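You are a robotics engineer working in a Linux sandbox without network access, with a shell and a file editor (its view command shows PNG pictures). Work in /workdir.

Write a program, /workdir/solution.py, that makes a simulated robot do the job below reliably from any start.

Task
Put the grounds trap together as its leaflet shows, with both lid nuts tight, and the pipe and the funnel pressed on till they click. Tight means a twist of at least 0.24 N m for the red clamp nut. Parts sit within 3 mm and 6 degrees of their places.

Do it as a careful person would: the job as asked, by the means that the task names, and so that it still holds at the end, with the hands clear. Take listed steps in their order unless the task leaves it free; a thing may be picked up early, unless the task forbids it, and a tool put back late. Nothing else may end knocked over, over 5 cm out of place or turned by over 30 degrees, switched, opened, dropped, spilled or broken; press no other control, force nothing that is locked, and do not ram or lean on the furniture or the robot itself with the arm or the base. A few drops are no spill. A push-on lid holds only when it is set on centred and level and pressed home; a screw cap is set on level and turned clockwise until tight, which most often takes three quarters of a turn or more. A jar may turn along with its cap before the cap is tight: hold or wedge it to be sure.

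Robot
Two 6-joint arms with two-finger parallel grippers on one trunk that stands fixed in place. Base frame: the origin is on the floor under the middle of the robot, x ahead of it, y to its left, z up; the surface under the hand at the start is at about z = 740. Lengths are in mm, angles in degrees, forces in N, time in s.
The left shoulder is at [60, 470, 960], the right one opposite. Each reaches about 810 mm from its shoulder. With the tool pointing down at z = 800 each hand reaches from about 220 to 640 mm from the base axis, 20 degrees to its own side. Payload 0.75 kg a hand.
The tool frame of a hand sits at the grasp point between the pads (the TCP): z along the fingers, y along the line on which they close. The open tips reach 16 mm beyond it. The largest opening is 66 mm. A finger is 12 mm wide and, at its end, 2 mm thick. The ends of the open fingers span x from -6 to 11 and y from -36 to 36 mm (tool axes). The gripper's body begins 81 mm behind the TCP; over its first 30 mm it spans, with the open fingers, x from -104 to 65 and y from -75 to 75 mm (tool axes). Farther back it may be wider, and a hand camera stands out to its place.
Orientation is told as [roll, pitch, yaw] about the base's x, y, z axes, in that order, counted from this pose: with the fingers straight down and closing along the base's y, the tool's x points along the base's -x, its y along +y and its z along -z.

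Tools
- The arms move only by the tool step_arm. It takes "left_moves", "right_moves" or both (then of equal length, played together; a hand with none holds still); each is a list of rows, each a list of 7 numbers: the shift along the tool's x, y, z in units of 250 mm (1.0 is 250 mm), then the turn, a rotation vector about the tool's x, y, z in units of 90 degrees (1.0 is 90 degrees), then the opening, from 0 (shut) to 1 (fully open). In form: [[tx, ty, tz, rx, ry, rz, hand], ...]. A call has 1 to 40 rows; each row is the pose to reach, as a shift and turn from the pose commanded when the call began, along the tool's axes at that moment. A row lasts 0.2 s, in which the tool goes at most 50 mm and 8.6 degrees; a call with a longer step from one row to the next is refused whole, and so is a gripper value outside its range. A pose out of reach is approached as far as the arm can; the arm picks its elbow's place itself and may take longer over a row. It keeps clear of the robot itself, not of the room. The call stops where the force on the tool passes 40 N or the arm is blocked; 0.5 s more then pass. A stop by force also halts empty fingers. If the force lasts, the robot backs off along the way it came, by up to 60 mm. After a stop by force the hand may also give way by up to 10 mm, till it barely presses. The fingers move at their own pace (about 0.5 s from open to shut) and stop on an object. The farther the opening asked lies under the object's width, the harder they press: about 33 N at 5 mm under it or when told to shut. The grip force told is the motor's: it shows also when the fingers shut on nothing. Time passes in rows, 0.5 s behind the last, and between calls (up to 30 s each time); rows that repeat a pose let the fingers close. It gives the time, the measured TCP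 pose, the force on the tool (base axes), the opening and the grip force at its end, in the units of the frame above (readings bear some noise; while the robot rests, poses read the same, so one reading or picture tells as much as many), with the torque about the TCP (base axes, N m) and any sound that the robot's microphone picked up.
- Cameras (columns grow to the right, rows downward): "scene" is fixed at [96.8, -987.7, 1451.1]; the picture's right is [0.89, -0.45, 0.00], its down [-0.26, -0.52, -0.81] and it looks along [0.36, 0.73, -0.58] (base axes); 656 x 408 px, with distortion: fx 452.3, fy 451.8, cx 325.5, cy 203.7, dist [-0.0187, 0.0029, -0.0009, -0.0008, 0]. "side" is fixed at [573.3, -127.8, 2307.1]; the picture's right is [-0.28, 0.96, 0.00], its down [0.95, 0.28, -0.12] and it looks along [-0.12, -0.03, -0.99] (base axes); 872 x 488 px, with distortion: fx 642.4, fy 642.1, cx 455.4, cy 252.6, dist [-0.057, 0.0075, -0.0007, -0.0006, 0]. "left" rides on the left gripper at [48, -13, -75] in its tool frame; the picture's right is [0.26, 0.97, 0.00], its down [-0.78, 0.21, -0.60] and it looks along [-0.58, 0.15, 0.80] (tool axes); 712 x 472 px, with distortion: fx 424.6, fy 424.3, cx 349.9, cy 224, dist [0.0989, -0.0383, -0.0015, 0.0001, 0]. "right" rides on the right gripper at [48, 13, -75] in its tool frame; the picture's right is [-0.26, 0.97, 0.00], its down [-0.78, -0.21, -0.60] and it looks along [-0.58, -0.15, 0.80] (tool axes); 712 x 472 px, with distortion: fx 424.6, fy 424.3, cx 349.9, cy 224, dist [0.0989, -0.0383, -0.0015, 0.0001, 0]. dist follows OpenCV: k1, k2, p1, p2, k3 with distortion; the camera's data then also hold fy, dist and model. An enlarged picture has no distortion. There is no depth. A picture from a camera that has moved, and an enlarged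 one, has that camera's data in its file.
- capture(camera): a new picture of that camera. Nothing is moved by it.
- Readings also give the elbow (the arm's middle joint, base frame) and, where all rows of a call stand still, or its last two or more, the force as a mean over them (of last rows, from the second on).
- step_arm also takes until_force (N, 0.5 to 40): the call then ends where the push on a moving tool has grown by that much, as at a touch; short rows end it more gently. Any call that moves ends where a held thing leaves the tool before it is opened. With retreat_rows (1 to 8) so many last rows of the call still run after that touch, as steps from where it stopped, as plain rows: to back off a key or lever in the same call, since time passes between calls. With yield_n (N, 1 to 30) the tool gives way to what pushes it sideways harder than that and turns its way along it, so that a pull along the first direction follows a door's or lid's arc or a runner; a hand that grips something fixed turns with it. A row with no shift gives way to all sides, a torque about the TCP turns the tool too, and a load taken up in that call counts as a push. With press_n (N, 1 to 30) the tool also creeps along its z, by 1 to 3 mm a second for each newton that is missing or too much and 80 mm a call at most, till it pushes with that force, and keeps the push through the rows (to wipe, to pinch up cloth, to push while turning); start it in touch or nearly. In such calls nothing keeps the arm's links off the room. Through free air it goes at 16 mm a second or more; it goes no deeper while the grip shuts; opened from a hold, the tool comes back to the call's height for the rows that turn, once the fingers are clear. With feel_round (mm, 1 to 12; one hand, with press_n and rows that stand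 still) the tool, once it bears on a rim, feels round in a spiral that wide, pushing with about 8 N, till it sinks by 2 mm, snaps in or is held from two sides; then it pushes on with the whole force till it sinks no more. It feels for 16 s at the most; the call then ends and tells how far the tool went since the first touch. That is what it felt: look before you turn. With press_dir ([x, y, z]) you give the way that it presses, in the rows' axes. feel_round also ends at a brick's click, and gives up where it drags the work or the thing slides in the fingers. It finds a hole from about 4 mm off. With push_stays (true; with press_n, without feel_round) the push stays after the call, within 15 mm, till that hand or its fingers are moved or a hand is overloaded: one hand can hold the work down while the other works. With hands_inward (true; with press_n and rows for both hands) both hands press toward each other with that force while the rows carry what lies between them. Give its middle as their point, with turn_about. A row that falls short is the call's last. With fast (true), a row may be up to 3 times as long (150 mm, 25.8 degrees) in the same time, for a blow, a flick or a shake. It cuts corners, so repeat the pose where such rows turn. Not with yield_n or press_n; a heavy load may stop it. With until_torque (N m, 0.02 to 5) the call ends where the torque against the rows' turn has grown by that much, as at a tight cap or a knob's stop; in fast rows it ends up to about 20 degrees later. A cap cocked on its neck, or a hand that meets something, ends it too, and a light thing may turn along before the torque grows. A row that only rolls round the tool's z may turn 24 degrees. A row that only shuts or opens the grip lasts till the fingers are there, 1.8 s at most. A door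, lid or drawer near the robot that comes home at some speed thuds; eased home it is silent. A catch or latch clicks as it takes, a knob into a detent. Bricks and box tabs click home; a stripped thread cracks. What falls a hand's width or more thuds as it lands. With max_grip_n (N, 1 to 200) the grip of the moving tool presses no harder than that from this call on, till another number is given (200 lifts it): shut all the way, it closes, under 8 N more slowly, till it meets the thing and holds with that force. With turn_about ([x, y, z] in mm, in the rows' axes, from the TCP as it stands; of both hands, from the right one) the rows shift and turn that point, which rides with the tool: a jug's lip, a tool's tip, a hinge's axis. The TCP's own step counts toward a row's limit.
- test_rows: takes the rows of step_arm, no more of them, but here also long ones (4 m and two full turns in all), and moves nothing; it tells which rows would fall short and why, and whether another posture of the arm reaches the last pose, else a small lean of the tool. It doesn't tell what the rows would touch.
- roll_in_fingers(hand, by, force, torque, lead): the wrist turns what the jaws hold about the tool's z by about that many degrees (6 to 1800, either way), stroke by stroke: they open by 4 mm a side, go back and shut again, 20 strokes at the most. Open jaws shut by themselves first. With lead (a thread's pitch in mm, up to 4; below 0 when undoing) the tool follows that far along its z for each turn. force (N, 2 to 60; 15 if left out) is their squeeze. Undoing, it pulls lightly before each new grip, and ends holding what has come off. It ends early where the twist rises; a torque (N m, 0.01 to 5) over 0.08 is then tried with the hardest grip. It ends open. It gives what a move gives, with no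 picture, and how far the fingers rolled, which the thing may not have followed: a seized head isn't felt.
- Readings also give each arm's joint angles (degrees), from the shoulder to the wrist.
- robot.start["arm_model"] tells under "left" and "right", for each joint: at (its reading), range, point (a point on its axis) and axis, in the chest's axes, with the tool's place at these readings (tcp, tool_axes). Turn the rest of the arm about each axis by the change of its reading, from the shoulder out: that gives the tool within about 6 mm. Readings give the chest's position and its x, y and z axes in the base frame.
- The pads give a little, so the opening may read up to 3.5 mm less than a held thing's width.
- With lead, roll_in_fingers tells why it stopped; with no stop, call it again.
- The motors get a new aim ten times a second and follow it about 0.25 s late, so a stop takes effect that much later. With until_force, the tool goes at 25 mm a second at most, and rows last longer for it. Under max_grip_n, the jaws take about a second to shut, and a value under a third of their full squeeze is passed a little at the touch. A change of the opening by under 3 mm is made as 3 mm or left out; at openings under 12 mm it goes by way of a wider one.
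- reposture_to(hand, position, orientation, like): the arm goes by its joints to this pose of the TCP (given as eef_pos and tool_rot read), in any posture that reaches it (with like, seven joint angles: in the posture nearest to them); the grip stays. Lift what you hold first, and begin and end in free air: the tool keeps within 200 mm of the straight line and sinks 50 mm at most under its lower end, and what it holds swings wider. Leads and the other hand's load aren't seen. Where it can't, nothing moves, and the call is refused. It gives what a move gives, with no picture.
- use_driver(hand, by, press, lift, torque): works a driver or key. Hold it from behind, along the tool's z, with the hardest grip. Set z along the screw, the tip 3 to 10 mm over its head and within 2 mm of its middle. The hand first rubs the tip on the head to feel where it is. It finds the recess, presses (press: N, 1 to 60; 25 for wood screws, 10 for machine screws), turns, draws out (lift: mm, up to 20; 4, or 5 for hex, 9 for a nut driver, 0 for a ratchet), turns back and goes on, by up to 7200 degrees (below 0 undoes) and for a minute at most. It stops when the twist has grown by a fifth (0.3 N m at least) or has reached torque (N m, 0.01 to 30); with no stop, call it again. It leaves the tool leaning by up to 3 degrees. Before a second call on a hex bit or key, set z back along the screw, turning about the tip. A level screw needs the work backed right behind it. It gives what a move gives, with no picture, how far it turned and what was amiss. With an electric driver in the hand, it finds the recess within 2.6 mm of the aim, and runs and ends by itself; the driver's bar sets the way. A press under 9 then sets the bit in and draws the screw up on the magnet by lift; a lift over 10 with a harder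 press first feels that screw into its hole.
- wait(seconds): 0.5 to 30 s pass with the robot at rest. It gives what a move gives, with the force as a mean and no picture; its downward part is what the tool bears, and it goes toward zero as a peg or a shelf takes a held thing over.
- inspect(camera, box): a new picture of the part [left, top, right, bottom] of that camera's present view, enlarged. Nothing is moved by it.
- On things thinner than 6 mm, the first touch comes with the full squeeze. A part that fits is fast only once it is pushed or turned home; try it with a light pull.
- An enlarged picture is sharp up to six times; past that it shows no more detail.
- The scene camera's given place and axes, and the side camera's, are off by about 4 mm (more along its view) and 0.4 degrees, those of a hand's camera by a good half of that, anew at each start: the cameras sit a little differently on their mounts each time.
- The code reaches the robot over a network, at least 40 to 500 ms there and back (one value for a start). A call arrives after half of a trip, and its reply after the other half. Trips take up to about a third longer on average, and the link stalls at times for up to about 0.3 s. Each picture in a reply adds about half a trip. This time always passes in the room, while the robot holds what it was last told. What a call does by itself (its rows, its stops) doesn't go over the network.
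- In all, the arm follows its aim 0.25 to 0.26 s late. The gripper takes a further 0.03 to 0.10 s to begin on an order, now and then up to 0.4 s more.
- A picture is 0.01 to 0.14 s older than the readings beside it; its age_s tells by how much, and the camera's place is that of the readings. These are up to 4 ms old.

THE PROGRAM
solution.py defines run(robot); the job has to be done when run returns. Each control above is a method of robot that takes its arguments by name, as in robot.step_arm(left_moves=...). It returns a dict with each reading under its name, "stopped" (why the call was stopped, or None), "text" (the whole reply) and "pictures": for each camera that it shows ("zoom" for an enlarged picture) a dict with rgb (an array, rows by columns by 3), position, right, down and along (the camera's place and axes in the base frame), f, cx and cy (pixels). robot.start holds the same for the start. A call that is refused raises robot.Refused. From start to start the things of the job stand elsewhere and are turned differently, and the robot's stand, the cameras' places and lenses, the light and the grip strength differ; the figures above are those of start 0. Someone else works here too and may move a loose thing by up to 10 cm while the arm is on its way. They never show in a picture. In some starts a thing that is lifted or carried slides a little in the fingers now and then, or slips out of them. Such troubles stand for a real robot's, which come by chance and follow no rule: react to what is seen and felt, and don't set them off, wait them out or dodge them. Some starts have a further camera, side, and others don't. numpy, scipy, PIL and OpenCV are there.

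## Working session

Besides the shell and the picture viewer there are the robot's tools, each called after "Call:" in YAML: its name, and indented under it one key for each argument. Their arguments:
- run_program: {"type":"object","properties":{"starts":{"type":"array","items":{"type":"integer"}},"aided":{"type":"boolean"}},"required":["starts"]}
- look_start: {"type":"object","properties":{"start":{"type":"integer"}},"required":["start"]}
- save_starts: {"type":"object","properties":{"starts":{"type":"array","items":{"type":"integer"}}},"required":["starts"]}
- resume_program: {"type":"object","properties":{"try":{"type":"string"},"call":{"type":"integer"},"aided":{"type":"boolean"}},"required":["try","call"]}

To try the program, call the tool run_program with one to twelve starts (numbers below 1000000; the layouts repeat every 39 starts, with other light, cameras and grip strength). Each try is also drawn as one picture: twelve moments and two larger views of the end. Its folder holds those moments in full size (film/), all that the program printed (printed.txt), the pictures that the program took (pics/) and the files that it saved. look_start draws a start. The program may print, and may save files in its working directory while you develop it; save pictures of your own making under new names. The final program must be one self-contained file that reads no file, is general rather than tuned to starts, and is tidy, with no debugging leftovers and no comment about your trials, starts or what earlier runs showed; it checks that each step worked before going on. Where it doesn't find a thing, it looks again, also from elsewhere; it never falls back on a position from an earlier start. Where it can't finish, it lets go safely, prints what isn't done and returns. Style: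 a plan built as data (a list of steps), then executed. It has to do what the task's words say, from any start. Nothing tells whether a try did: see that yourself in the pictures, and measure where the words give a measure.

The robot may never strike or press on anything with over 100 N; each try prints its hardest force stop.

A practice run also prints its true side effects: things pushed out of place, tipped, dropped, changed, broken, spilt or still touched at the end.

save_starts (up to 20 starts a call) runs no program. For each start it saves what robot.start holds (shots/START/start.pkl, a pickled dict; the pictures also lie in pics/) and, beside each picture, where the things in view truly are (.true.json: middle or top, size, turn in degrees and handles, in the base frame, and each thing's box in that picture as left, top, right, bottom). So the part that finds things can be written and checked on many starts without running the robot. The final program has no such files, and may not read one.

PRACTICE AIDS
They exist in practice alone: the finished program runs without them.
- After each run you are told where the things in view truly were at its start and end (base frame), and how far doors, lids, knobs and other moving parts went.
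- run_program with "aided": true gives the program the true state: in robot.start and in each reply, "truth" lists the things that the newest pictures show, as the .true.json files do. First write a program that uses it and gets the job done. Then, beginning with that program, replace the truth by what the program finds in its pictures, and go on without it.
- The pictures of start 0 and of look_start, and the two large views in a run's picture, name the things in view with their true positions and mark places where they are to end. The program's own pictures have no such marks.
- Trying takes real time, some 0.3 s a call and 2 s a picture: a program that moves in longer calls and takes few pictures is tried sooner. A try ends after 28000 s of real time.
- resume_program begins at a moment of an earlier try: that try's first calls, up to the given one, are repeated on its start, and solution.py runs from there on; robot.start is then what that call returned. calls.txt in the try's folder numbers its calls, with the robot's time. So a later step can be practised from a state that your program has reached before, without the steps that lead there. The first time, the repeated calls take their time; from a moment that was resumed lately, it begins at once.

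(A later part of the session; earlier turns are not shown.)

```bash
cd /workdir && cat src/h_cell.py src/c_parts.py
```

```text
# ----------------------------------------------------------------------------------------------
# The cell: the parts and where they go, what is in the way, and looking
# ----------------------------------------------------------------------------------------------

FAR = 40.0
BENCH = (-290.0, -800.0), (412.0, 272.0)  # the free part of the bench, seen from the white baffle in its rack


def spins(count):
    return [flat(0, 0, 0, 360 * k / count) for k in range(count)]


def grips_at(height, leans, across=(0,), back=0):
    """Tool poses so far back from a point on a part's axis, leaning about the line of closing, which is turned from y."""
    return [pose(Z * height, rot(Z * yaw) @ rot(Y * lean) @ DOWN) @ pose(-Z * back) for yaw in across for lean in leans]


class Part(Body):
    """A part of the kit.

    seats: its poses in the tank's frame once fitted; entry: how far above that it begins to engage.
    grips: tool poses in its own frame; width: its size between the fingers; turns: the turns that leave it the same.
    stands: the ways it can rest on the table; tint: how much redder and yellower than the table it is, if at all.
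    drags: tool poses by which it can be dragged, though not lifted, and the opening for them.
    """

    def __init__(self, beliefs, name, shape, seat=(0, 0, 0), top=0.0, grips=(), turns=1, width=0.0, tint=None):
        super().__init__(beliefs, shape)
        self.name, self.seats, self.entry, self.tint = name, [pose(seat)], top - seat[2], tint
        self.grips, self.turns, self.stands = np.array(grips), np.array(spins(turns)), [pose()]
        self.width, self.opening, self.round = width, min(width + 16, OPEN), turns > 2
        self.low, self.high = shape.bounds()
        self.middle = np.array([0, 0, self.high[2] / 2])
        self.points = thinned(np.vstack([shape.marks[:, :3], self.middle]), 8 + norm(self.high) / 12)
        self.known, self.fitted, self.sure, self.rooms = False, False, 0.52, {}
        self.way, self.taken_from, self.drags, self.drag_opening = self.seats[0], None, [], 24

    def rest(self, T, doubt, turn=None):
        """Believe the part to lie at T, give or take so many mm and degrees."""
        lean = 2 if 'baffle' in self.name else 0.2
        self.put(T, [doubt, doubt, 0.3, lean, lean, doubt / 2 if turn is None else turn], pivot=self.middle)
        self.known = True

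    def centre(self):
        return apply(self.T, self.middle)

    def corners(self, T=None):
        return apply(self.T if T is None else T, corners_of(self.low, self.high))

    def feet(self):
        """Points of its lower end in the axes of the tool that holds it; of a round part, the middle alone."""
        if self.round:
            return apply(self.value, [Z * self.high[2] * (self.way[2, 2] < 0)])
        if self.name == 'lid':
            return apply(self.value, [-X * STUD_X, X * STUD_X])
        return apply(self.value, corners_of(self.low, self.high)[::2])

    def layings(self, step):
        """The different poses in which it can rest at the origin, about step degrees apart."""
        poses = []
        for stand in self.stands:
            period = 360 / len(self.turns) if abs(stand[2, 2]) > 0.99 else 360
            poses += [flat(0, 0, 0, yaw) @ stand for yaw in np.arange(0, period, step)]
        return poses


class Ghost:
    """A shape at some pose: a fixture, or a part where it might be."""

    def __init__(self, shape, T):
        self.shape, self.T = shape, T
        self.low, self.high = shape.bounds()

    def refresh(self):
        pass


def fixture(T, xs, ys, zs):
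    shape = Shape()
    shape.box(xs, ys, zs)
    return Ghost(shape, T)


def kit(beliefs):
    leans, flip = (0, -10, 10, -20, 20, -30, 30), pose(Z * 70, rot(X * 180))
    pipe_grips = grips_at(56, leans[:3]) + grips_at(42, (-45, 45)) + grips_at(44, (-65, 65, -85, 85), back=6)
    nut_grips = grips_at(10, (0,), back=7.5) + grips_at(10, (-12, 12, -25, 25, -38, 38), back=9)
    pipe = Part(beliefs, 'standpipe', pipe_shape(), (SPIGOT_X, 0, SPIGOT_FOOT), SPIGOT_TOP,
                pipe_grips + [flip @ grip for grip in pipe_grips], 48, 39)
    pipe.seats.append(pipe.seats[0] @ flip)
    pipe.sure = 0.45
    pipe.stands += [flip, pose((-35, 0, 19.5), rot(Y * 90))]
    lid = Part(beliefs, 'lid', lid_shape(), (0, 0, LID_SEAT), STUD_TOP, grips_at(29, leans, (0, 180)), 1, 13)
    lid.drags, lid.drag_opening = pose(X * INLET_X) @ np.array(grips_at(18.5, (45, 58), range(0, 360, 15))), 44
    basket = Part(beliefs, 'basket', basket_shape(), (BASKET_X, 0, LEDGE), RIM, grips_at(71, leans), 2, 12, (-0.17, 0))
    basket.drags = [turn @ pose(place) @ grip for turn in basket.turns
                    for place, yaw in (((0, 75.5, 0), 0), ((50.5, 40, 0), 90), ((50.5, -40, 0), 90))
                    for grip in grips_at(73, (35, 50), (yaw, yaw + 180))]
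    parts = [Part(beliefs, 'tank', tank_shape()), lid, basket]
    for name, tint in (('orange baffle', (0.19, 0.35)), ('white baffle', None)):
        parts.append(Part(beliefs, name, baffle_shape(tint is None), (SLOT_X[name], 0, FLOOR), RIM,
                          grips_at(109, (*leans, -40, 40), (90,)), 2, 12, tint))
        parts[-1].stands = [pose(Z * RACK_FLOOR)]
    parts.append(Part(beliefs, 'funnel', funnel_shape(), (INLET_X, 0, LID_TOP), LID_SEAT + INLET_TOP,
                      grips_at(48, leans[:5]), 24, 56, (-0.17, -0.35)))
    for name, x in (('first nut', -STUD_X), ('second nut', STUD_X)):
        parts.append(Part(beliefs, name, nut_shape(), (x, 0, LID_TOP), STUD_TOP, nut_grips, 24, 33, (0.27, 0.16)))
        parts[-1].sure = 0.42
    return {part.name: part for part in parts + [pipe]}


def paced(path, poses, room, stride, turn):
    """A path's joint angles a row apart, with at most so many mm and degrees to a row; slower in little room."""
    steps = np.linalg.norm([gap(a, b) for a, b in zip(poses, poses[1:])], axis=2) if len(path) > 1 else np.zeros((0, 2))
    rows = np.maximum((steps / (stride, turn)).max(1), np.abs(np.diff(path, axis=0)).max(1) / turn)
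    times = np.r_[0, np.cumsum(rows * np.where(room[1:] < FAR, 1.7, 1))]
    count = int(times[-1]) + 3
    speeds = np.minimum(np.minimum(np.arange(count), np.arange(count)[::-1]) * 0.35 + 0.35, 1)
    return list(np.array([np.interp(np.cumsum(speeds) / speeds.sum() * times[-1], times, joint) for joint in path.T]).T)


class Cell:
    """The robot, the parts and the fixtures, as far as they are known."""

    def __init__(self, robot):
        self.robot, self.beliefs = robot, Beliefs()
        self.arms = {name: Arm(robot, name, self.beliefs) for name in ('left', 'right')}
        for arm, other in itertools.permutations(self.arms.values()):
            arm.other = other
        self.parts = kit(self.beliefs)
        self.tank, self.lid, self.bench, self.hemmed = self.parts['tank'], self.parts['lid'], None, []
        self.fixtures = [fixture(np.eye(4), (-300, 176), (-620, 620), (785, 836))]
        self.cameras, self.lenses = {}, {}
        for name, picture in robot.start['pictures'].items():
            self.lenses[name] = Lens(picture, np.eye(4))
            if name not in self.arms:
                self.cameras[name] = Body(self.beliefs)
                self.cameras[name].put(camera_pose(picture), [4.5] * 3 + [0.4] * 3)

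    def known(self):
        parts = [part for part in self.parts.values() if part.known]
        for part in parts:
            part.refresh()
        return parts

    def screens(self):
        """What may hide a part from a camera."""
        return self.known() + self.fixtures[:2]

    def solids(self, *without):
        """What stands in the way, but for parts in a hand."""
        held = [arm.held for arm in self.arms.values()]
        return [body for body in self.known() + self.fixtures if body not in (*without, *held)]

    def set_bench(self, T):
        """Place the bench, the rack that is screwed to it, and the room taken by the leaflet's stand."""
        self.bench = T
        self.fixtures[1:] = [fixture(T, (-62, 62), (-25, 81), (0, 32)), fixture(T, (130, 400), (-760, -220), (0, 200)),
                             fixture(T, (190, 400), (-760, -220), (0, 280))]

    def on_bench(self, points, margin=15):
        """Whether points lie over the free part of the bench."""
        local = apply(inv(self.bench), points)[..., :2]
        return ((local > np.add(BENCH[0], margin)) & (local < np.subtract(BENCH[1], margin))).all(-1)

    def seat(self, part, seat):
        """A part's pose once it is fitted."""
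        base = self.lid if part.name == 'funnel' and self.lid.fitted else self.tank
        base.refresh()
        return base.T @ inv(base.seats[0]) @ seat

    @staticmethod
    def clearance(points, solids, table=True):
        """For each cloud of points, its distance from the solids and the table, up to FAR."""
        room = np.minimum(points[..., 2] - TABLE + 5, FAR) if table else np.full(points.shape[:-1], FAR)
        for body in solids:
            corners = apply(body.T, corners_of(body.low, body.high))
            near = points[..., 2] < corners[:, 2].max() + FAR
            for axis in (0, 1):
                near &= np.abs(points[..., axis] - corners[:, axis].mean()) < np.ptp(corners[:, axis]) / 2 + FAR
            if near.any():
                room[near] = np.minimum(room[near], body.shape.distances(apply(inv(body.T), points[near])))
        return room.min(-1)

    def hand_clearance(self, arm, poses, opening, solids, load=None, table=True):
        """The clearance of a hand, and of the part in it, at each of the poses."""
        points = arm.hand_points(opening)
        if load:
            points = np.vstack([points, apply(load.value, load.points)])
        return self.clearance(placed(np.reshape(poses, (-1, 4, 4)), points), solids, table)

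    def arm_clearance(self, arm, q, other_q=None):
        """The distance between the two arms, with their loads."""
        sides = []
        for one, at in ((arm, q), (arm.other, arm.other.q if other_q is None else other_q)):
            centres, radii = one.balls(at)
            if one.held:
                load = apply(one.tool(at) @ one.held.value, one.held.points[::2])
                centres, radii = np.vstack([centres, load]), np.r_[radii, np.full(len(load), 15)]
            sides.append((centres, radii))
        (a, r), (b, s) = sides
        return float((np.linalg.norm(a[:, None] - b, axis=2) - r[:, None] - s).min())

    def raised(self, arm, q, height):
        """Joint angles with the hand raised to a height, and drawn in as far as that needs."""
        T = arm.tool(q)
        if T[2, 3] >= height:
            return q
        inward = unit((arm.links.shoulder - T[:3, 3]) * (1, 1, 0))
        options, spare = arm.joints_for([shifted(T, Z * (height - T[2, 3]) + inward * k) for k in range(0, 160, 10)])
        return options[np.argmax(spare > 0)] if spare.max() > 0 else q

    def route(self, arm, goal):
        """A clear way for the joints to goal, or None."""
        solids, opening, best = self.solids(), max(arm.opening, arm.asked), (0.35, None)
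        ends = self.hand_clearance(arm, [arm.tool(), arm.tool(goal)], opening, solids, arm.held)
        apart = min(self.arm_clearance(arm, arm.q) - 3, 15)
        for height in (0, 860, 900, 940, 980, 1030, 1080, 1100):
            stops = [arm.q, self.raised(arm, arm.q, height), self.raised(arm, goal, height), goal]
            if height == 1100:
                stops[2:2] = [np.r_[q[0], arm.parked[1:5], q[5]] for q in stops[1:3]]
            path = [goal]
            for a, b in reversed(list(zip(stops, stops[1:]))):
                count = int(np.ceil(max(np.abs(b - a)[:3].sum() / 4.5, np.abs(b - a).sum() / 8)))
                path = list(np.linspace(a, b, count, endpoint=False)) + path
            poses = np.array([arm.tool(q) for q in path])
            fars = np.linalg.norm(poses[:, None, :3, 3] - poses[[0, -1], :3, 3], axis=2)
            needed = np.minimum((ends - 0.2 * np.abs(ends) + np.maximum(fars - 50, 0) / 4).min(1), 28)
            room = self.hand_clearance(arm, poses, opening, solids, arm.held)
            share = 1 - ((needed - room) / np.maximum(needed, 3)).max()
            if share > best[0] and all(self.arm_clearance(arm, q) > apart for q in path[1:]):
                best = share, paced(np.array(path), poses, room, *(36, 7) if arm.held else (50, 17))
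                if share >= 1:
                    break
        return best[1]

    def travel(self, arm, goal, room=90):
        """Take an arm to joint angles by a clear way; the other arm makes room if it has to."""
        if goal is not arm.parked and self.arm_clearance(arm, goal) < room:
            self.park(arm.other)
        arm.resync()
        path = self.route(arm, goal)
        if path is None and goal is not arm.parked:
            self.park(arm.other)
            path = self.route(arm, goal)
        if path is None:
            raise Trouble(f'no clear way for the {arm.name} arm')
        stopped = arm.follow(path, fast=not arm.held)
        if stopped:
            raise Trouble(f'the {arm.name} arm was stopped: {stopped}')

    def park(self, arm):
        if np.abs(arm.q - arm.parked).max() > 5:
            self.travel(arm, arm.parked)

    def locator(self, camera):
        arm = self.arms.get(camera)
        return partial(arm.locate_camera, arm.q) if arm else self.cameras[camera].locate

    def picture(self, camera, around):
        """A new picture, enlarged about some points if that is worth it."""
        lens, share = self.lenses[camera], 1.0
        lens.T, size = self.locator(camera)()[0], np.array([lens.width, lens.height])
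        if around is not None:
            pixels = np.clip(lens.project(around), 0, size)
            share = max((np.ptp(pixels, axis=0) / size).max() * 1.1, 1 / 6)
        if share < 0.8:
            corner = np.clip((pixels.min(0) + pixels.max(0) - share * size) / 2, 0, (1 - share) * size)
            box = [int(edge) for edge in (*corner, *(corner + share * size))]
            picture = self.robot.inspect(camera=camera, box=box)['pictures']['zoom']
        else:
            picture = self.robot.capture(camera=camera)['pictures'][camera]
        if camera in self.arms:
            self.arms[camera].read_picture(picture)
        return picture

    def views(self, cameras, around=None):
        """New views from the cameras, with the robot blanked out."""
        pictures = {camera: self.picture(camera, around) for camera in cameras}
        return [self.blanked(View(picture, self.locator(camera)), camera) for camera, picture in pictures.items()]

    def blanked(self, view, camera):
        for arm in self.arms.values():
            T, J = arm.locate()
            G = self.beliefs.relative(J, view.locate()[1], T[:3, 3])[:3]
            doubt, scale = np.sqrt(np.trace(G @ self.beliefs.P @ G.T)), view.f[0] / norm(T[:3, 3] - view.eye())
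            for hull in finger_hulls(arm.opening) + body_hulls(arm.side) * (arm.name != camera):
                view.blank(apply(T, hull), 2 + (doubt + 0.4) * scale)
            if arm.name != camera:
                centres, radii = arm.balls(arm.q)
                for k in (*range(5), *range(6, 11)):
                    corners = np.vstack([np.eye(3), -np.eye(3)]) * radii[k]
                    view.blank(np.vstack([centres[k] + corners, centres[k + 1] + corners]), doubt * scale)
        return view

    def look(self, cameras, parts, around=None):
        """Correct the beliefs by new pictures; gives the parts that were found, each with the cameras that saw it."""
        views = self.views(cameras, around)
        pairs = self.beliefs.observe(views, parts, self.screens())
        return {part: [camera for camera, view in zip(cameras, views) if (view, part) in pairs] for _, part in pairs}

    def vantages(self, arm, target, distances, elevations):
        """Joint angles at which the arm's camera faces a target, with room all round."""
        poses = []
        for azimuth, elevation, distance in itertools.product(range(0, 360, 15), elevations, distances):
            facing = rot(Z * azimuth) @ rot(X * (-90 - elevation))
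            poses.append(pose(target - distance * facing[:, 2], facing @ rot(X * -8)) @ inv(arm.mount))
        options, spare = arm.joints_for(poses)
        poses, options = np.array(poses)[spare > 10], options[spare > 10]
        return options[self.hand_clearance(arm, poses, arm.opening, self.solids()) > 30] if len(poses) else options

    def sights(self, arm, options, parts):
        """How good a view of all the parts the arm's camera has from each set of joint angles."""
        lens, other, screens, merits = self.lenses[arm.name], arm.other, self.screens(), []
        centres, radii = other.balls(other.q)
        hand = apply(other.tool(), other.hand_points(other.opening)[::3])
        centres, radii = np.vstack([centres[:12], hand]), np.r_[radii[:12], np.full(len(hand), 12)]
        for q in options:
            lens.T, seen = arm.tool(q) @ arm.mount, 1.0
            for part in parts:
                trace, balls = Trace(lens, part, screens), centres - lens.eye()
                rays = unit(apply(part.T, trace.points) - lens.eye())
                hidden = ((balls ** 2).sum(1) - (rays @ balls.T) ** 2 < radii ** 2).any(1)
                seen *= trace.lengths[~hidden].sum() ** (1 / len(parts))
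            merits.append(seen / np.sqrt(max(norm(lens.eye() - parts[0].centre()), 300)))
        return np.array(merits)

    def watch(self, arm, parts, keep_from=(), anew=False):
        """Bring an arm's camera to a good view of parts, clear of where the other arm is to go."""
        self.known()
        target, arm.asked = parts[0].centre(), OPEN
        options = self.vantages(arm, target, (300, 380, 460), (25, 35) if 'nut' in parts[0].name else (30, 45, 60))
        options = [q for q in options if np.abs(q - arm.q).max() > 20] if anew else [arm.q, *options]
        options = [q for q in options if all(self.arm_clearance(arm, q, at) > 30 for at in (None, *keep_from))]
        merits = self.sights(arm, options, parts) * [1 - np.abs(q - arm.q).max() / 800 for q in options]
        for k in np.argsort(merits)[::-1][:8]:
            if options[k] is arm.q:
                return arm.grip(OPEN) if arm.opening < OPEN - 3 else None
            if self.route(arm, options[k]):
                return self.travel(arm, options[k], room=0)
        self.park(arm)


# ----------------------------------------------------------------------------------------------
# The kit: each part's origin is the middle of its underside; the tank's x points to its outlet
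# ----------------------------------------------------------------------------------------------

TABLE = 740.0
RIM, STUD_X, STUD_TOP, LID_SEAT, LID_TOP = 128.7, 156.0, 146.0, 130.0, 135.0
SPIGOT_X, SPIGOT_FOOT, SPIGOT_TOP, INLET_X, INLET_TOP = 99.5, 44.0, 61.0, -85.0, 21.0
SLOT_X, RAIL_TOP, FLOOR = {'white baffle': -15.0, 'orange baffle': 50.0}, 120.0, 6.5
BASKET_X, LEDGE = -79.5, 39.3
RACK_FLOOR, RACK_PITCH = 12.0, 56.0


def tank_shape():
    shape = Shape((1, 0, 0))
    length, width, inner_length, inner_width = 140, 85, 137.6, 82.7
    shape.rectangle(-length, length, -width, width, RIM, 36, 22, 1)
    shape.rectangle(-inner_length, inner_length, -inner_width, inner_width, RIM, 36, 22, -1)
    shape.rectangle(-length, length, -width, width, 0.2, 20, 12)
    shape.rectangle(-inner_length, inner_length, -inner_width, inner_width, FLOOR, 14, 8)
    shape.path([(x, -width, z) for x, z in ((-62, 50), (62, 50), (62, 97), (-62, 97), (-62, 50))], [12, 6, 12, 6], -1)
    shape.box((-length, length), (-width, width), (0, FLOOR))
    for a in (-1, 1):
        shape.box((a * inner_length, a * length), (-width, width), (0, RIM))
        shape.box((-length, length), (a * inner_width, a * width), (0, RIM))
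        shape.box((a * length, a * 171), (-15.4, 15.4), (118, RIM))
        for z in (RIM, 118):
            lug = [(a * x, y, z) for x, y in ((length, -15.4), (171, -15.4), (171, 15.4), (length, 15.4))]
            shape.path(lug, [6, 6, 6], int(z == RIM))
        shape.cone(a * STUD_X, 0, RIM, 3.9, STUD_TOP - 2, 3.9, 4)
        shape.ring(a * STUD_X, 0, STUD_TOP - 0.6, 3.1, 10, 1)
        for b in (-1, 1):
            shape.line((a * length, b * width, 0), (a * length, b * width, RIM), 12)
            for slot in SLOT_X.values():
                near, far, y = slot + b * 2.76, slot + b * 6.9, a * 74.6
                shape.box((near, far), (y, a * inner_width), (0, RAIL_TOP))
                top = [(near, a * inner_width), (near, y), (far, y), (far, a * inner_width)]
                shape.path([(*corner, RAIL_TOP) for corner in top], [3, 2, 3], 1)
                for x in (near, far):
                    shape.line((x, y, FLOOR), (x, y, RAIL_TOP), 10)
        shape.box((-inner_length, -24.3), (a * 70.3, a * inner_width), (LEDGE - 3, LEDGE))
        ledge = [(-inner_length, 70.3), (-24.3, 70.3), (-24.3, inner_width), (-inner_length, inner_width)]
        shape.path([(x, a * y, LEDGE) for x, y in ledge], [12, 2, 8])
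    shape.ring(SPIGOT_X, 0, SPIGOT_TOP, 14.2, 16, 1)
    shape.ring(SPIGOT_X, 0, SPIGOT_TOP, 11.8, 14, -1)
    shape.cone(SPIGOT_X, 0, SPIGOT_FOOT, 15, SPIGOT_TOP - 1, 14.6, 4)
    shape.box((78, inner_length), (-21, 21), (0, SPIGOT_FOOT))
    shape.box((length, 172), (-15, 15), (6, 36))
    return shape


def lid_shape():
    shape = Shape((-1, 0, 0))
    shape.box((-141, 141), (-86, 86), (0, 4.6))
    shape.box((-171, 171), (-18.4, 18.4), (0, 4.6))
    shape.box((-36, 36), (-6.3, 6.3), (23.5, 35.8))
    for a in (-1, 1):
        for edge, z in ((shape.line, 0.4), (shape.brow, 4.5)):
            edge((-139, a * 86, z), (139, a * 86, z), 30, -a * Y)
            edge((a * 171, -16, z), (a * 171, 16, z), 5, -a * X)
            for b in (-1, 1):
                edge((a * 141, b * 21, z), (a * 141, b * 83, z), 9, -a * X)
                edge((a * 144, b * 18.4, z), (a * 168, b * 18.4, z), 5, -b * Y)
        shape.ring(a * STUD_X, 0, 5, 5, 10)
        shape.box((a * 25, a * 35.5), (-6.3, 6.3), (0, 35.8))
        for x, y in itertools.product((25, 35.5), (-6.4, 6.4)):
            shape.line((a * x, y, 5), (a * x, y, 23), 3)
        shape.brow((-35, a * 6.1, 35.7), (35, a * 6.1, 35.7), 12, -a * Y)
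        shape.line((-25, a * 6.1, 23.3), (25, a * 6.1, 23.3), 8)
    shape.ring(INLET_X, 0, INLET_TOP, 11.5, 16)
    shape.ring(INLET_X, 0, INLET_TOP, 8.5, 14, 1)
    shape.cone(INLET_X, 0, 5, 12.9, 16, 12.9, 3)
    shape.cone(INLET_X, 0, 16, 12.9, INLET_TOP, 11.5, 2)
    shape.rectangle(-120, -50, -65.1, -38.7, 5, 12, 6, -1)
    shape.rectangle(62.7, 127, -59.2, -44.7, 5, 12, 4, -1)
    return shape


def basket_shape():
    shape = Shape((0, -1, 0))
    shape.rectangle(-52, 52, -77, 77, 80, 14, 20, 1)
    shape.rectangle(-49, 49, -74, 74, 80, 14, 20)
    shape.rectangle(-52, 52, -77, 77, 0, 10, 14, 1)
    shape.box((-52, 52), (-77, 77), (0, 3))
    shape.box((-52, 52), (-6.1, 6.1), (63.4, 79))
    for a in (-1, 1):
        shape.box((a * 49, a * 52), (-77, 77), (0, 80))
        shape.box((-52, 52), (a * 74, a * 77), (0, 80))
        for b, z in ((-1, 63.4), (1, 79)):
            shape.line((a * 52, b * 77, 0), (a * 52, b * 77, 80), 8)
            shape.line((-49, a * 6.1, z), (49, a * 6.1, z), 12)
    return shape


def baffle_shape(slotted):
    shape = Shape((0, 0, 0) if slotted else (0, 1, 1))
    shape.box((-2, 2), (-81, 81), (0, 102))
    shape.box((-6, 6), (-30, 30), (102, 119))
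    for a in (-1, 1):
        def on_face(x, *corners):
            return [(a * x, y, z) for y, z in corners]
        shape.path(on_face(2, (-30, 102), (-81, 102), (-81, 0), (81, 0), (81, 102), (30, 102)), [8, 16, 22 * slotted, 16, 8], 1)
        shape.path(on_face(5.7, (-30, 102), (-30, 118.7), (30, 118.7), (30, 102)), [4, 9, 4], 1)
        shape.line((-5.5, a * 30, 118.7), (5.5, a * 30, 118.7), 2)
        if slotted:
            for middle, side in itertools.product(range(-60, 61, 12), (-2, 2)):
                shape.path(on_face(2, (middle + side, 22), (middle + side, 85)), [2])
        else:
            shape.path(on_face(2, (-81, 0), (-38.5, 0), (-38.5, 26), (38.5, 26), (38.5, 0), (81, 0)), [6, 4, 10, 4, 6])
    return shape


def pipe_shape():
    shape = Shape((1, 0, 0))
    for z in (0, 70):
        shape.ring(0, 0, z, 19.3, 28)
        shape.ring(0, 0, z, 16.4, 22, -1)
        shape.cone(0, 0, z, 16.4, z, 19.3)
    shape.cone(0, 0, 0, 19.5, 70, 19.5, 16)
    return shape


def funnel_shape():
    shape = Shape((0, -0.5, -1))
    shape.ring(0, 0, 50, 27.9, 32, 1)
    shape.ring(0, 0, 50, 25.3, 28)
    shape.ring(0, 0, 0, 16.6, 20, 1)
    shape.cone(0, 0, 0, 16.6, 20, 16.6, 5, 1)
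    shape.cone(0, 0, 20, 16.6, 45, 27.9, 6, 1)
    shape.cone(0, 0, 45, 27.9, 50, 27.9, 2, 1)
    return shape


def nut_shape():
    shape = Shape((0, 1, 0))
    shape.ring(0, 0, 15.5, 16.2, 30, 1)
    shape.ring(0, 0, 5.5, 16.4, 30, 1)
    shape.ring(0, 0, 16, 4.15, 16)
    shape.cone(0, 0, 5.7, 16.55, 15, 16.55, 4, 1)
    shape.cone(0, 0, 0, 8, 5.7, 8)
    shape.cone(0, 0, 15.4, 4.3, 15.4, 15.9)
    return shape
```

```bash
cd /workdir && cat src/g_arm.py src/f_kin.py; cat dev/hook.py dev/mk.sh dev/fakeall.sh
```

```text
# ----------------------------------------------------------------------------------------------
# An arm: where its hand truly is, and how to bring it to a pose in spite of its soft joints
# ----------------------------------------------------------------------------------------------

OPEN, ROLL_RANGE = 66.0, 166.0
SIDEWAYS = np.array([1, 1, 0.35])  # a miss in height counts for less


class Trouble(Exception):
    """Something didn't go as planned; the step may be tried again."""


class Missing(Trouble):
    """A part isn't where it was believed to be."""

    def __init__(self, part, why='is not where it was'):
        super().__init__(f'the {part.name} {why}')
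        self.part = part


TROUBLES = (Trouble, ValueError, IndexError)  # the last two: a reckoning came to nothing


def finger_shape(opening):
    """The outline of both fingers in the tool's axes."""
    shape = Shape((-1, 0, 0))
    for side in (-1, 1):
        y = side * opening / 2
        shape.line((-20.6, y + side * 5.5, -40), (-0.7, y, 15), 20, side * Y)
        shape.line((-0.7, y, 15), (9.5, y, 15), 6, -Z)
        shape.line((9.0, y + side * 2.4, 15), (18.1, y + side * 21.8, -30), 16, -Z)
    return shape


def corners_of(low, high):
    return np.array(list(itertools.product(*zip(low, high))), float)


def finger_hulls(opening):
    """Corners of convex pieces that cover the fingers, in the tool's axes."""
    blade = [(-0.7, 0, 15), (9.5, 0, 15), (9, 2.4, 15), (-26, 7, -55), (22.1, 30.4, -50), (30, 0, -52), (-26, 30, -55)]
    root = [(x, y, z) for x, z in ((33, -55), (29, -49), (-26, -55), (-20, -78), (26, -72)) for y in (1, 34)]
    return [(np.array(corners, float) + Y * opening / 2) * (1, side, 1) for side in (-1, 1) for corners in (blade, root)]


def body_hulls(side):
    """The same for the gripper's rail, its camera, the bracket opposite, and the wrist."""
    bracket = [(x, y, z) for x, z in ((-20, -135), (-70, -140), (-110, -119), (-96, -94), (-20, -113)) for y in (-23, 23)]
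    return [corners_of((-21, -75, -102), (21, 75, -76)), corners_of((25, -13 * side - 12, -96), (65, -13 * side + 12, -68)),
            np.array(bracket, float), corners_of((-34, -34, -235), (34, 34, -102))]


def scatter(hull, spacing):
    """Points on the lines between a hull's corners, about so far apart."""
    points = np.vstack([np.linspace(a, b, int(norm(a - b) / spacing) + 2) for a, b in itertools.combinations(hull, 2)])
    outer = np.abs(points @ ConvexHull(hull).equations[:, :3].T + ConvexHull(hull).equations[:, 3]).min(1) < 0.5
    return thinned(np.vstack([hull, points[outer]]), spacing)


class Friction:
    """How far each joint comes to rest from its aim, by its load and the way it last went."""

    def __init__(self):
        self.terms = np.array([[0, 0, 0.25, 0], [0, 1, 0.75, 0.6], [0, 0, 0.45, 0],
                               [0, 0, 0.25, 0], [0, 0, 0.25, 0], [0, 0, 0.25, 0]], float)
        self.P = np.tile(np.diag([0.3, 0.5, 0.1, 0.15]) ** 2, (6, 1, 1))

    @staticmethod
    def _features(loads, way):
        return np.stack([1 + 0 * loads, loads, -way + 0 * loads, -way * np.abs(loads)], -1)

    def offset(self, loads, way):
        return (self.terms * self._features(loads, way)).sum(-1)

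    def learn(self, loads, way, error):
        """A joint that was to stand still tells by its creeping, but less."""
        features, noise = self._features(loads, way), np.where(way, [0.1, 0.25, 0.22, 0.13, 0.17, 0.13], 0.4)
        self.P[:, 0, 0] += 0.05 ** 2
        spread = np.einsum('jab,jb->ja', self.P, features)
        gain = spread / ((spread * features).sum(1) + noise ** 2)[:, None]
        self.terms += gain * np.clip(error * np.where(way, 1, 2), -1.5, 1.5)[:, None]
        self.P -= gain[:, :, None] * spread[:, None]

    def forget_drift(self):
        self.terms[:, 0] = self.P[:, 0] = self.P[:, :, 0] = 0
        self.P[:, 0, 0] = 0.22 ** 2


class Arm:
    """One arm. Joint angles q are as the motors read; poses are where the fingers truly are."""

    ERRORS = [2.2] * 6 + [0, 0.6, 0.6, 0.25, 0.25, 0] + [0.8] * 3 + [0.25] * 3 + [1.2] * 3 + [0.12] * 3
    WOBBLE = [0.45] * 3 + [0.09] * 3
    STIFFNESS = np.array([2.5, 4.5, 5.5, 1.1, 2.8, 0.3])  # N m for a degree

    def __init__(self, robot, name, beliefs):
        start = robot.start
        self.robot, self.name, self.beliefs = robot, name, beliefs
        self.links, self.friction = Linkage(start['arm_model'][name], start['chest position']), Friction()
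        self.side = np.sign(self.links.shoulder[1])
        self.errors, self.wobble = Numbers(beliefs, self.ERRORS), Numbers(beliefs, self.WOBBLE)
        self.q = self.links.angles(start[name + '_joint angles'])
        self.read(start)
        self.commanded, self.in_step = self.links.forward(self.q), False
        self.asked, self.held, self.other, self.sounds = OPEN, None, None, ''
        self.parked = np.array([20 * self.side, -30, 90, 0, 110, 0])
        self.lens = Lens(start['pictures'][name], np.eye(4))
        self.told_mount = inv(self.links.forward(self.q)) @ camera_pose(start['pictures'][name])
        self.mount = self.measure_mount(start['pictures'][name])
        self.finger_points = np.vstack([scatter(hull, 7) for hull in finger_hulls(0)[2:]])
        self.body_points = np.vstack([scatter(hull, 14) for hull in body_hulls(self.side)])

    def measure_mount(self, picture):
        """The camera's pose on the tool, from where it sees its own fingers."""
        beliefs = Beliefs()
        camera, fingers = Body(beliefs), Body(beliefs, finger_shape(self.opening))
        camera.put(self.told_mount, [3.5] * 3 + [0.25] * 3)
        beliefs.lock(View(picture, camera.locate), fingers, ())
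        return camera.value

    def read(self, reply):
        """Take over a reply's readings."""
        turn = Rotation.from_euler('xyz', reply[self.name + '_tool_rot'], degrees=True).as_matrix()
        self._moved_to(self.links.angles(reply[self.name + '_joint angles']), 0.04,
                       pose(reply[self.name + '_eef_pos'], turn @ DOWN))
        self.reply, self.opening = reply, reply[self.name + '_opening']
        self.force, self.torque = np.array(reply[self.name + '_force']), np.array(reply[self.name + '_torque'])

    def read_picture(self, picture):
        """Take over the pose that a picture of this arm's camera was made from; the joints creep at rest."""
        self._moved_to(self.q, 1.0, camera_pose(picture) @ inv(self.told_mount))

    def _moved_to(self, q, spread, T):
        """Joint angles and the tool's pose together are finer than either."""
        miss = np.r_[gap(self.links.forward(q), T)]
        J, weights = self.links.jacobian(q), np.repeat([0.15, 0.05], 3) ** -2.0
        q = q + np.linalg.solve(J.T @ (J * weights[:, None]) + np.eye(6) / spread ** 2, J.T @ (weights * miss))
        keep = np.exp(-np.abs(q - self.q).max() / 20)
        self.q, self.wobble.value = q, self.wobble.value * keep
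        self.beliefs.reset(self.wobble, self.wobble.spread * np.sqrt(1 - keep ** 2), keep)

    def _corrections(self):
        offsets, sag, tool, base = self.errors.value.reshape(4, 6)
        lean = rot(base[3:])
        return (offsets, sag, pose(tool[:3], rot(tool[3:])),
                pose(base[:3] + self.links.shoulder - lean @ self.links.shoulder, lean))

    def _true_chain(self, q):
        offsets, sag, tool, base = self._corrections()
        loads = self.links.loads(q)
        axes, points, T = self.links.chain(q + offsets + sag * loads)
        T = base @ T @ tool
        return loads, axes, points, pose(T[:3, 3] + self.wobble.value[:3], rot(self.wobble.value[3:]) @ T[:3, :3])

    def locate(self, q=None):
        """The tool's true pose at joint angles q, and its twist for a change in each belief."""
        loads, axes, points, T = self._true_chain(self.q if q is None else q)
        joints, J = np.c_[np.radians(np.cross(points, axes)), axes].T, self.beliefs.no_twist()
        J[:, self.errors.slot] = np.hstack([joints, joints * loads, twists(T[:3, 3], T[:3, :3]), twists(points[0])])
        J[:, self.wobble.slot] = twists(T[:3, 3])
        return T, J

    def tool(self, q=None):
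        return self._true_chain(self.q if q is None else q)[-1]

    def locate_camera(self, q):
        T, J = self.locate(q)
        return T @ self.mount, J

    def joints_for(self, T):
        """Joint angles for one true pose or many, and the reach to spare (below 0: out of reach)."""
        offsets, sag, tool, base = self._corrections()
        T = np.array(T)
        T[..., :3, 3] -= self.wobble.value[:3]
        T[..., :3, :3] = rot(-self.wobble.value[3:]) @ T[..., :3, :3]
        q, spare = self.links.inverse(inv(base) @ T @ inv(tool))
        q = q - offsets - sag * self.links.loads(q - offsets)
        q[..., 5] = wrap(q[..., 5])
        room = np.minimum(q - self.links.low, self.links.high - q).min(-1) - 5
        room = np.minimum(room, np.minimum(q[..., 4] - 15, 110 - np.abs(q[..., 3])))
        return q, np.minimum(np.minimum(spare - 3, 10 * room), 10 * (q[..., 2] - self.links.crook - 9))

    def hand_points(self, opening):
        """Points all over the hand, in the tool's axes."""
        finger = self.finger_points + Y * opening / 2
        return np.vstack([finger, finger * (1, -1, 1), self.body_points])

    def balls(self, q):
        """Centres and radii of balls that cover the arm and its hand."""
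        _, points, T = self.links.chain(q + self.errors.value[:6])
        hand = [(0, 0, -15), (0, -40, -75), (0, 40, -75), (45, 0, -90), (-70, 0, -115), (0, 0, -150)]
        centres = np.vstack([np.linspace(points[0], points[2], 6), np.linspace(points[2], points[3], 6), apply(T, hand)])
        return centres, np.array([60] * 7 + [50] * 5 + [45, 55, 55, 40, 50, 60], float)

    def call(self, control, **arguments):
        try:
            reply = control(**arguments)
        except self.robot.Refused as refusal:
            raise Trouble(f'the robot refused a call: {refusal}') from None
        self.sounds += str(reply.get('heard', ''))
        for arm in (self, self.other):
            arm.read(reply)

    def command(self, poses, **options):
        """One call, with a row for each pose; gives the robot's reason if it stopped."""
        path, steps = [self.commanded, *poses], inv(self.commanded) @ np.array(poses)
        turns = np.unwrap([rotvec(step) for step in steps], period=360, axis=0)
        rows = np.c_[steps[:, :3, 3] / 250, turns / 90, np.full(len(steps), self.asked / OPEN)].tolist()
        self.call(self.robot.step_arm, **{self.name + '_moves': rows}, **options)
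        stopped = self.reply['stopped'] or ('out of reach' if 'out of reach' in self.reply['text'] else None)
        self.commanded = path[-1]
        if stopped or 'press_n' in options:
            self.commanded, self.in_step = self._left_at(path, stopped), False
        if self.held and self.asked == 0 and self.opening < self.held.width - 7:
            part, self.held = self.held, None
            part.rest(part.locate()[0], 0)
            raise Missing(part, 'slipped out of the fingers')
        return stopped

    def send(self, aims, **options):
        """Command the aims (joint angles), a row or more for each."""
        poses = [self.commanded]
        for aim in aims:
            last, T = poses[-1], self.links.forward(aim)
            shift, turn = gap(last, T)
            count = int(max(norm(shift) / 48, norm(turn) / 8.3) / (2.5 if options.get('fast') else 1)) + 1
            poses += [between(last, T, (k + 1) / count) for k in range(count)]
        while len(poses) > 1:
            some = list(itertools.takewhile(lambda T: norm(gap(poses[0], T)[1]) < 170, poses[1:39]))
            corner = bool(options.get('fast')) and len(some) + 1 < len(poses)
            stopped = self.command(some + some[-1:] * 2 * corner, **options)
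            if stopped:
                return stopped
            poses = poses[len(some):]
        return None

    def _left_at(self, path, stopped):
        """The commanded pose after a call that stopped or pressed: it lies above the measured one by the arm's sag."""
        aim = self.q - 0.8 * self.friction.offset(self.links.loads(self.q), 0)
        here = self.links.forward(aim if stopped else aim + self.strain(self.q, -self.force))
        options = [between(a, b, share) for a, b in zip(path, path[1:]) for share in np.linspace(0, 1, 5)]
        return min(options, key=lambda T: norm(gap(T, here)[0])) if 'line' in str(stopped) else here

    def resync(self):
        """In free air, make the robot's commanded pose known again after a stop."""
        if not self.in_step:
            self.friction.forget_drift()
            T = self.links.forward(self.q - self.friction.offset(self.links.loads(self.q), 0))
            angles = Rotation.from_matrix(T[:3, :3] @ DOWN).as_euler('xyz', degrees=True)
            self.call(self.robot.reposture_to, hand=self.name, position=T[:3, 3].tolist(),
                      orientation=angles.tolist(), like=list(self.reply[self.name + '_joint angles']))
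            self.commanded, self.in_step = T, True

    def strain(self, q, force):
        """How far the aims have to lie beyond joint angles q for the TCP to exert a force."""
        return np.degrees(np.asarray(force) @ self.links.jacobian(q)[:3]) / 1000 / self.STIFFNESS

    def follow(self, path, free=True, forces=None, **options):
        """Lead the joints along a path of readings. In free air, they end at ease and teach their friction."""
        aims, last, way = [], self.q, np.zeros(6)
        for q in path:
            moves = np.abs(q - last) > 0.06
            way, last = np.where(moves, np.sign(q - last), way), np.where(moves, q, last)
            aims.append(q - self.friction.offset(self.links.loads(q), way))
        if forces is not None:
            aims = [aim + self.strain(q, force) for aim, q, force in zip(aims, path, forces)]
        loads = self.links.loads(path[-1])
        ease = [path[-1] - self.friction.offset(loads, 0)] * free
        stopped = self.send(aims + [aims[-1]] * 2 + ease, **options)
        if free and not stopped and np.abs(self.q - path[-1]).max() > 4:
            self.in_step, stopped = False, 'it did not follow'
        if free and not stopped:
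            self.friction.learn(loads, way, self.q - path[-1])
        return stopped

    def path_to(self, goal, step, start=None):
        """Joint angles along the straight way of the tool to a pose, about step mm apart."""
        here = self.tool(start)
        shift, turn = gap(here, goal)
        count = int(max(norm(shift), 5 * norm(turn)) / step) + 1
        path, spare = self.joints_for([between(here, goal, (k + 1) / count) for k in range(count)])
        if spare.min() < -25 or np.abs(np.diff(np.vstack([self.q, path]), axis=0)).max() > 60:
            raise Trouble(f'the {self.name} arm cannot reach that far')
        return path

    def glide(self, path):
        stopped = self.follow(path)
        if stopped:
            raise Trouble(f'the {self.name} arm was stopped: {stopped}')

    def move(self, goal, step=20, tolerance=np.inf):
        """Go straight to a pose through free air, and correct till the TCP is within tolerance."""
        for tries in range(5):
            self.glide(self.path_to(goal, step))
            if norm(gap(goal, self.tool())[0] * SIDEWAYS) < tolerance * (1 + tries / 3):
                break

    def aim(self, goal, points):
        """Line up by the light joints, so that the shoulder alone brings points of the tool to where they are at goal.

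        The shoulder and the elbow move in jerks of some millimetres. Gives the joint angles at goal.
        """
        def misses(q):
            T = self.tool(q)
            shifts = (apply(goal, points) - apply(T, points)) * SIDEWAYS
            return np.r_[shifts.ravel() / np.sqrt(len(points)), 0.7 * gap(T, goal)[1][:2]]
        for tries in range(6):
            J = np.array([misses(self.q) - misses(self.q + turn) for turn in np.eye(6)]).T
            step = np.linalg.solve(J.T @ J + np.diag([1, 0, 1e6, 0.1, 0.1, 0.3]), J.T @ misses(self.q))
            light = self.q + step * (1, 0, 0, 1, 1, 1)
            if tries == 5 or np.abs(apply(self.tool(light) - self.tool(), points) * SIDEWAYS).max() < 0.45 + 0.1 * tries:
                return self.q + step * (0, 1, 0, 0, 0, 0)
            self.glide([light])

    def feel(self, goal, step, force, first=()):
        """Go by some first joint angles and straight on toward a pose, till something pushes back; tells if it did."""
        return bool(self.follow([*first, *self.path_to(goal, step, *first[-1:])], free=False, until_force=force))

    def feel_round(self, force):
        """Let the part in the hand seek a hole below it, and sink into that."""
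        self.stay(press_n=force, feel_round=4, press_dir=(-self.tool()[2, :3]).tolist())

    def push(self, limit, give):
        """Push straight down, harder and harder, till something snaps or the tool has sunk by give."""
        start, height, exerted = self.q, self.tool()[2, 3], np.zeros(3)
        way = np.sign(self.strain(start, -Z).round(2))
        for wanted in (*range(8, limit, 4), limit, limit):
            exerted += np.clip(self.force - Z * wanted, -8, 8) * (0.5, 0.5, 0.8)
            aim = start + self.strain(start, exerted) - self.friction.offset(self.links.loads(start), way)
            if 'snap' in self.sounds or height - self.tool()[2, 3] > give or self.send([aim] * 2):
                break
        self.ease()
        return 'snap' in self.sounds

    def stay(self, rows=2, **options):
        """Hold the commanded pose for some rows."""
        return self.command([self.commanded] * rows, **options)

    def ease(self):
        """Stop pushing, and stay put."""
        self.send([self.q - self.friction.offset(self.links.loads(self.q), 0)])

    def roll(self, angle, step=23.5, **options):
        """Let the fingers reach their opening, then roll the wrist alone to an angle, by a step to a row."""
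        turns = np.linspace(0, angle - self.q[5], int(abs(angle - self.q[5]) / step) + 2)
        return self.command([self.commanded @ flat(0, 0, 0, turn) for turn in turns], **options)

    def grip(self, opening):
        self.asked = float(np.clip(opening, 0, OPEN))
        self.stay(max_grip_n=200)


# ----------------------------------------------------------------------------------------------
# Kinematics: waist, shoulder, elbow, forearm roll, wrist pitch, wrist roll
# ----------------------------------------------------------------------------------------------

class Linkage:
    """One arm's geometry; the left arm's mirrored joints are counted like the right arm's."""

    JOINTS = [0, 1, 3, 4, 5, 6]

    def __init__(self, model, chest):
        points = np.array(model['point'], float)
        side = np.sign(model['axis'][0][2])
        self.signs = np.array([side, 1, 1, side, 1, side])
        self.low, self.high = np.sort(np.array(model['range'])[self.JOINTS] * self.signs[:, None], 1).T
        self.shoulder = points[1] + np.round(chest, -1)
        upper = points[3] - points[1]
        self.upper, self.fore = norm(upper), norm(points[5] - points[3])
        self.hand = norm(np.array(model['tcp']) - points[5])
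        at = self.angles(model['at'])
        ahead = upper @ rot(Z * at[0])[:, 0]
        self.crook = np.degrees(np.arctan2(ahead, upper[2])) - at[1]

    def angles(self, readings):
        return np.array(readings, float)[self.JOINTS] * self.signs

    def chain(self, q):
        """Each joint's axis and a point on it, and the tool's pose."""
        waist = rot(Z * q[0])
        elbow = self.shoulder + self.upper * (waist @ rot(Y * (q[1] + self.crook)))[:, 2]
        forearm = waist @ rot(Y * (q[1] + q[2])) @ rot(Z * q[3])
        wrist = elbow + self.fore * forearm[:, 2]
        tool = forearm @ rot(Y * q[4]) @ rot(Z * q[5])
        axes = np.array([Z, waist[:, 1], waist[:, 1], forearm[:, 2], forearm[:, 1], tool[:, 2]])
        points = np.array([self.shoulder, self.shoulder, elbow, wrist, wrist, wrist])
        return axes, points, pose(wrist + self.hand * tool[:, 2], tool)

    def forward(self, q):
        return self.chain(q)[2]

    def jacobian(self, q):
        """The TCP's shift and the tool's turn (base axes) for a degree in each joint."""
        axes, points, T = self.chain(q)
        return np.c_[np.radians(np.cross(axes, T[:3, 3] - points)), axes].T

    def loads(self, q):
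        """The share of its greatest load by gravity that each joint bears."""
        upper, fore, roll, pitch = np.radians([q[..., 1] + self.crook, q[..., 1] + q[..., 2], q[..., 3], q[..., 4]])
        hand = np.cos(pitch) * np.sin(fore) + np.sin(pitch) * np.cos(roll) * np.cos(fore)
        elbow = np.sin(fore) + 0.2 * hand
        wrist = np.sin(pitch) * np.cos(fore) + np.cos(pitch) * np.cos(roll) * np.sin(fore)
        return np.moveaxis(np.array([0 * fore, 0.6 * np.sin(upper) + 0.4 * elbow, elbow,
                                     np.sin(pitch) * np.sin(roll) * np.sin(fore), wrist, 0 * fore]), 0, -1)

    def inverse(self, T):
        """Joint angles (elbow up, wrist bent down) of one pose or many, and the reach to spare."""
        R = T[..., :3, :3]
        wrist = T[..., :3, 3] - self.hand * R[..., 2] - self.shoulder
        out, span = np.hypot(wrist[..., 0], wrist[..., 1]), np.linalg.norm(wrist, axis=-1)
        waist = np.arctan2(wrist[..., 1], wrist[..., 0])
        bend = np.arccos(np.clip((span ** 2 - self.upper ** 2 - self.fore ** 2) / (2 * self.upper * self.fore), -1, 1))
        upper = np.arctan2(out, wrist[..., 2]) - np.arctan2(self.fore * np.sin(bend), self.upper + self.fore * np.cos(bend))
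        c, s, cf, sf = np.cos(waist), np.sin(waist), np.cos(upper + bend), np.sin(upper + bend)
        forearm = np.stack([np.stack([c * cf, s * cf, -sf], -1), np.stack([-s, c, 0 * c], -1),
                            np.stack([c * sf, s * sf, cf], -1)], -2)
        M = forearm @ R
        crook = np.radians(self.crook)
        q = np.stack([waist, upper - crook, bend + crook, np.arctan2(M[..., 1, 2], M[..., 0, 2]),
                      np.arccos(np.clip(M[..., 2, 2], -1, 1)), np.arctan2(M[..., 2, 1], -M[..., 2, 0])], -1)
        return np.degrees(q), self.upper + self.fore - span


# ---------------- dev hooks (never part of the final program) ----------------
import pickle as _pk, time as _tm, os as _os, traceback as _tb
np.set_printoptions(precision=1, suppress=True, linewidth=220)


class Spy:
    def __init__(s, robot, calls=0):
        s._r, s.start, s.Refused, s.calls, s.log, s.truth, s.pics = robot, robot.start, robot.Refused, calls, [], {}, 0
        s.note(robot.start)

    def note(s, reply):
        seen = {}
        for t in reply.get('truth') or []:
            seen[t['name']] = seen.get(t['name'], 0) + 1
            s.truth[t['name'], seen[t['name']]] = t

    def __getattr__(s, name):
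        if name.startswith('_'):

        def call(**kw):
            reply = getattr(s._r, name)(**kw)
            s.calls += 1
            s.pics += name in ('capture', 'inspect')
            s.note(reply)
            s.log.append((s.calls, name, kw, {k: v for k, v in reply.items() if k != 'pictures'}))
            return reply
        return call

    def __getstate__(s):
        return {'calls': s.calls, 'truth': s.truth, 'pics': s.pics}

    def __setstate__(s, d):
        s.__dict__.update(d)


_learn, _fric = Friction.learn, []
def _learn_spy(self, loads, way, error):
    _fric.append((id(self), loads, way, error, self.offset(loads, way)))
    _learn(self, loads, way, error)
Friction.learn = _learn_spy

_observe, CELL = Beliefs.observe, [None]
def _overlay(view, bodies, screens):
    im = view.rgb[:, :, ::-1].copy()
    cs, _ = cv2.findContours(1 - view.free, cv2.RETR_LIST, cv2.CHAIN_APPROX_NONE)
    cv2.drawContours(im, cs, -1, (255, 0, 255), 1)
    for b in bodies:
        t = Trace(view, b, screens)
        if len(t.points):
            t.search(1.2)
            for p, n, q in zip(t.pixels, t.normals, t.odds(0.25)[1].max(1)):
                d = np.array([-n[1], n[0]]) * 2
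                cv2.line(im, tuple(np.rint((p - d) * 16).astype(int)), tuple(np.rint((p + d) * 16).astype(int)), (0, 200, 0) if q > 0.3 else (0, 0, 255), 1, cv2.LINE_AA, 4)
    return im


def _observe_spy(self, views, bodies, screens):
    cell = CELL[0]
    n = cell.robot.calls
    _os.makedirs('look', exist_ok=True)
    slim = []
    for v in views:
        c = object.__new__(View); c.__dict__.update({k: x for k, x in v.__dict__.items() if k not in ('tones', '_slopes')}); slim.append(c)
    _pk.dump((cell, slim, bodies, screens), open(f'look/{n:03d}.pkl', 'wb'))
    before = [b.locate()[0] for b in bodies]
    seen = {(v, b): Trace(v, b, screens).seen for v in views for b in bodies}
    t0 = _tm.process_time()
    m = _observe(self, views, bodies, screens)
    text = []
    for b, T in zip(bodies, before):
        g = gap(T, b.T)
        text.append('%s %s d%.1f/%.1f' % (b.name[:6], ','.join('%.2f(%d)' % (m.get((v, b), 0), seen[v, b]) for v in views), norm(g[0]), norm(g[1])))
    dbg('look %.1fs' % (_tm.process_time() - t0), ' | '.join(text))
    cv2.imwrite(f'look/{n:03d}.jpg', np.hstack([cv2.resize(_overlay(v, bodies, screens), (712, 472)) for v in views]), [1, 92])
    return m
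Beliefs.observe = _observe_spy


def dbg(*a):
    with open('dbg.txt', 'a') as f:
        print('[%d]' % CELL[0].robot.calls, *a, file=f)


def checkpoint(cell, tag):
    _pk.dump(cell, open(f'cp_{cell.robot.calls:03d}.pkl', 'wb'))
    dbg('== checkpoint', tag, 't=%.0f' % max(a.reply['time'] for a in cell.arms.values()), 'pics', cell.robot.pics)


def restore(robot, path):
    cell = _pk.load(open(path, 'rb'))
    old = cell.robot
    spy = Spy(robot, old.calls); spy.truth, spy.pics = old.truth, old.pics
    cell.robot = spy
    for a in cell.arms.values():
        a.robot = spy
    CELL[0] = cell
    for a in cell.arms.values():
        d = np.array(robot.start[a.name + '_eef_pos']) - a.reply[a.name + '_eef_pos'], robot.start[a.name + '_opening'] - a.opening
        dbg('restored', a.name, *d)
        assert norm(d[0]) < 8 and abs(d[1]) < 3, 'replay diverged'
        a.read(robot.start)
    return cell


def finish_log():
    _pk.dump((CELL[0].robot.log, _fric), open('log.pkl', 'wb'))


NAMES = {'grounds trap tank': 'tank', 'strainer basket': 'basket', 'trap lid': 'lid', 'white standpipe': 'standpipe', 'blue inlet funnel': 'funnel',
         'white baffle': 'white baffle', 'orange baffle': 'orange baffle', 'red clamp nut': 'nut'}


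def tru(cell, part):
    """Truth of a part in the tank's true frame (aided runs only)."""
    tr = cell.robot.truth
    tank = next((t for t in tr.values() if t['name'] == 'grounds trap tank'), None)
    out = []
    for t in tr.values():
        if tank and NAMES.get(t['name']) and part.name.endswith(NAMES[t['name']]):
            p = apply(inv(flat(*tank['centre'][:2], TABLE, tank['yaw'])), t['centre'])
            out.append('TRUE %s yaw %.1f tilt %.1f' % (p, wrap(t['yaw'] - tank['yaw']), t.get('tilt', -1)))
    return ' '.join(out)


def txt(arm):
    return [l[:200] for l in arm.reply['text'].split('\n') if not l.startswith(('left_', 'right_', 'chest', 'time', 'stops so', 'left joints', 'right joints'))]


_cell_init, _run = Cell.__init__, run
def _cell_spy(self, robot):
    CELL[0] = self
    _cell_init(self, robot)
Cell.__init__ = _cell_spy

_carry_out = carry_out
def carry_out(cell, *a):
    checkpoint(cell, 'step %s' % (a,))
    return _carry_out(cell, *a)


def guarded(f, *a):
    try:
        f(*a)
    except SystemExit:
        pass
    except BaseException:
        dbg(_tb.format_exc()); print(_tb.format_exc()[-600:])
    finally:
        c = CELL[0]
        dbg('END', 't=%.0f' % max(a.reply['time'] for a in c.arms.values()), 'pics', c.robot.pics, 'cpu %.0f' % _tm.process_time())
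        finish_log()


def run(robot):
    guarded(_run, Spy(robot))
#!/bin/bash
# usage: mk.sh            -> final solution.py
#        mk.sh extra.py.. -> dev build with hooks
cd /workdir
if [ $# -eq 0 ]; then cat src/*.py > solution.py; else cat dev/head.py src/*.py dev/hook.py "$@" > solution.py; fi
python3 -c "import ast;ast.parse(open('solution.py').read())"
#!/bin/bash
cd /workdir; export OMP_NUM_THREADS=1 OPENBLAS_NUM_THREADS=1
L=${@:-$(seq 0 38)}
echo $L | xargs -n1 -P2 python3 dev/fake.py 2>&1 | sort -n
```

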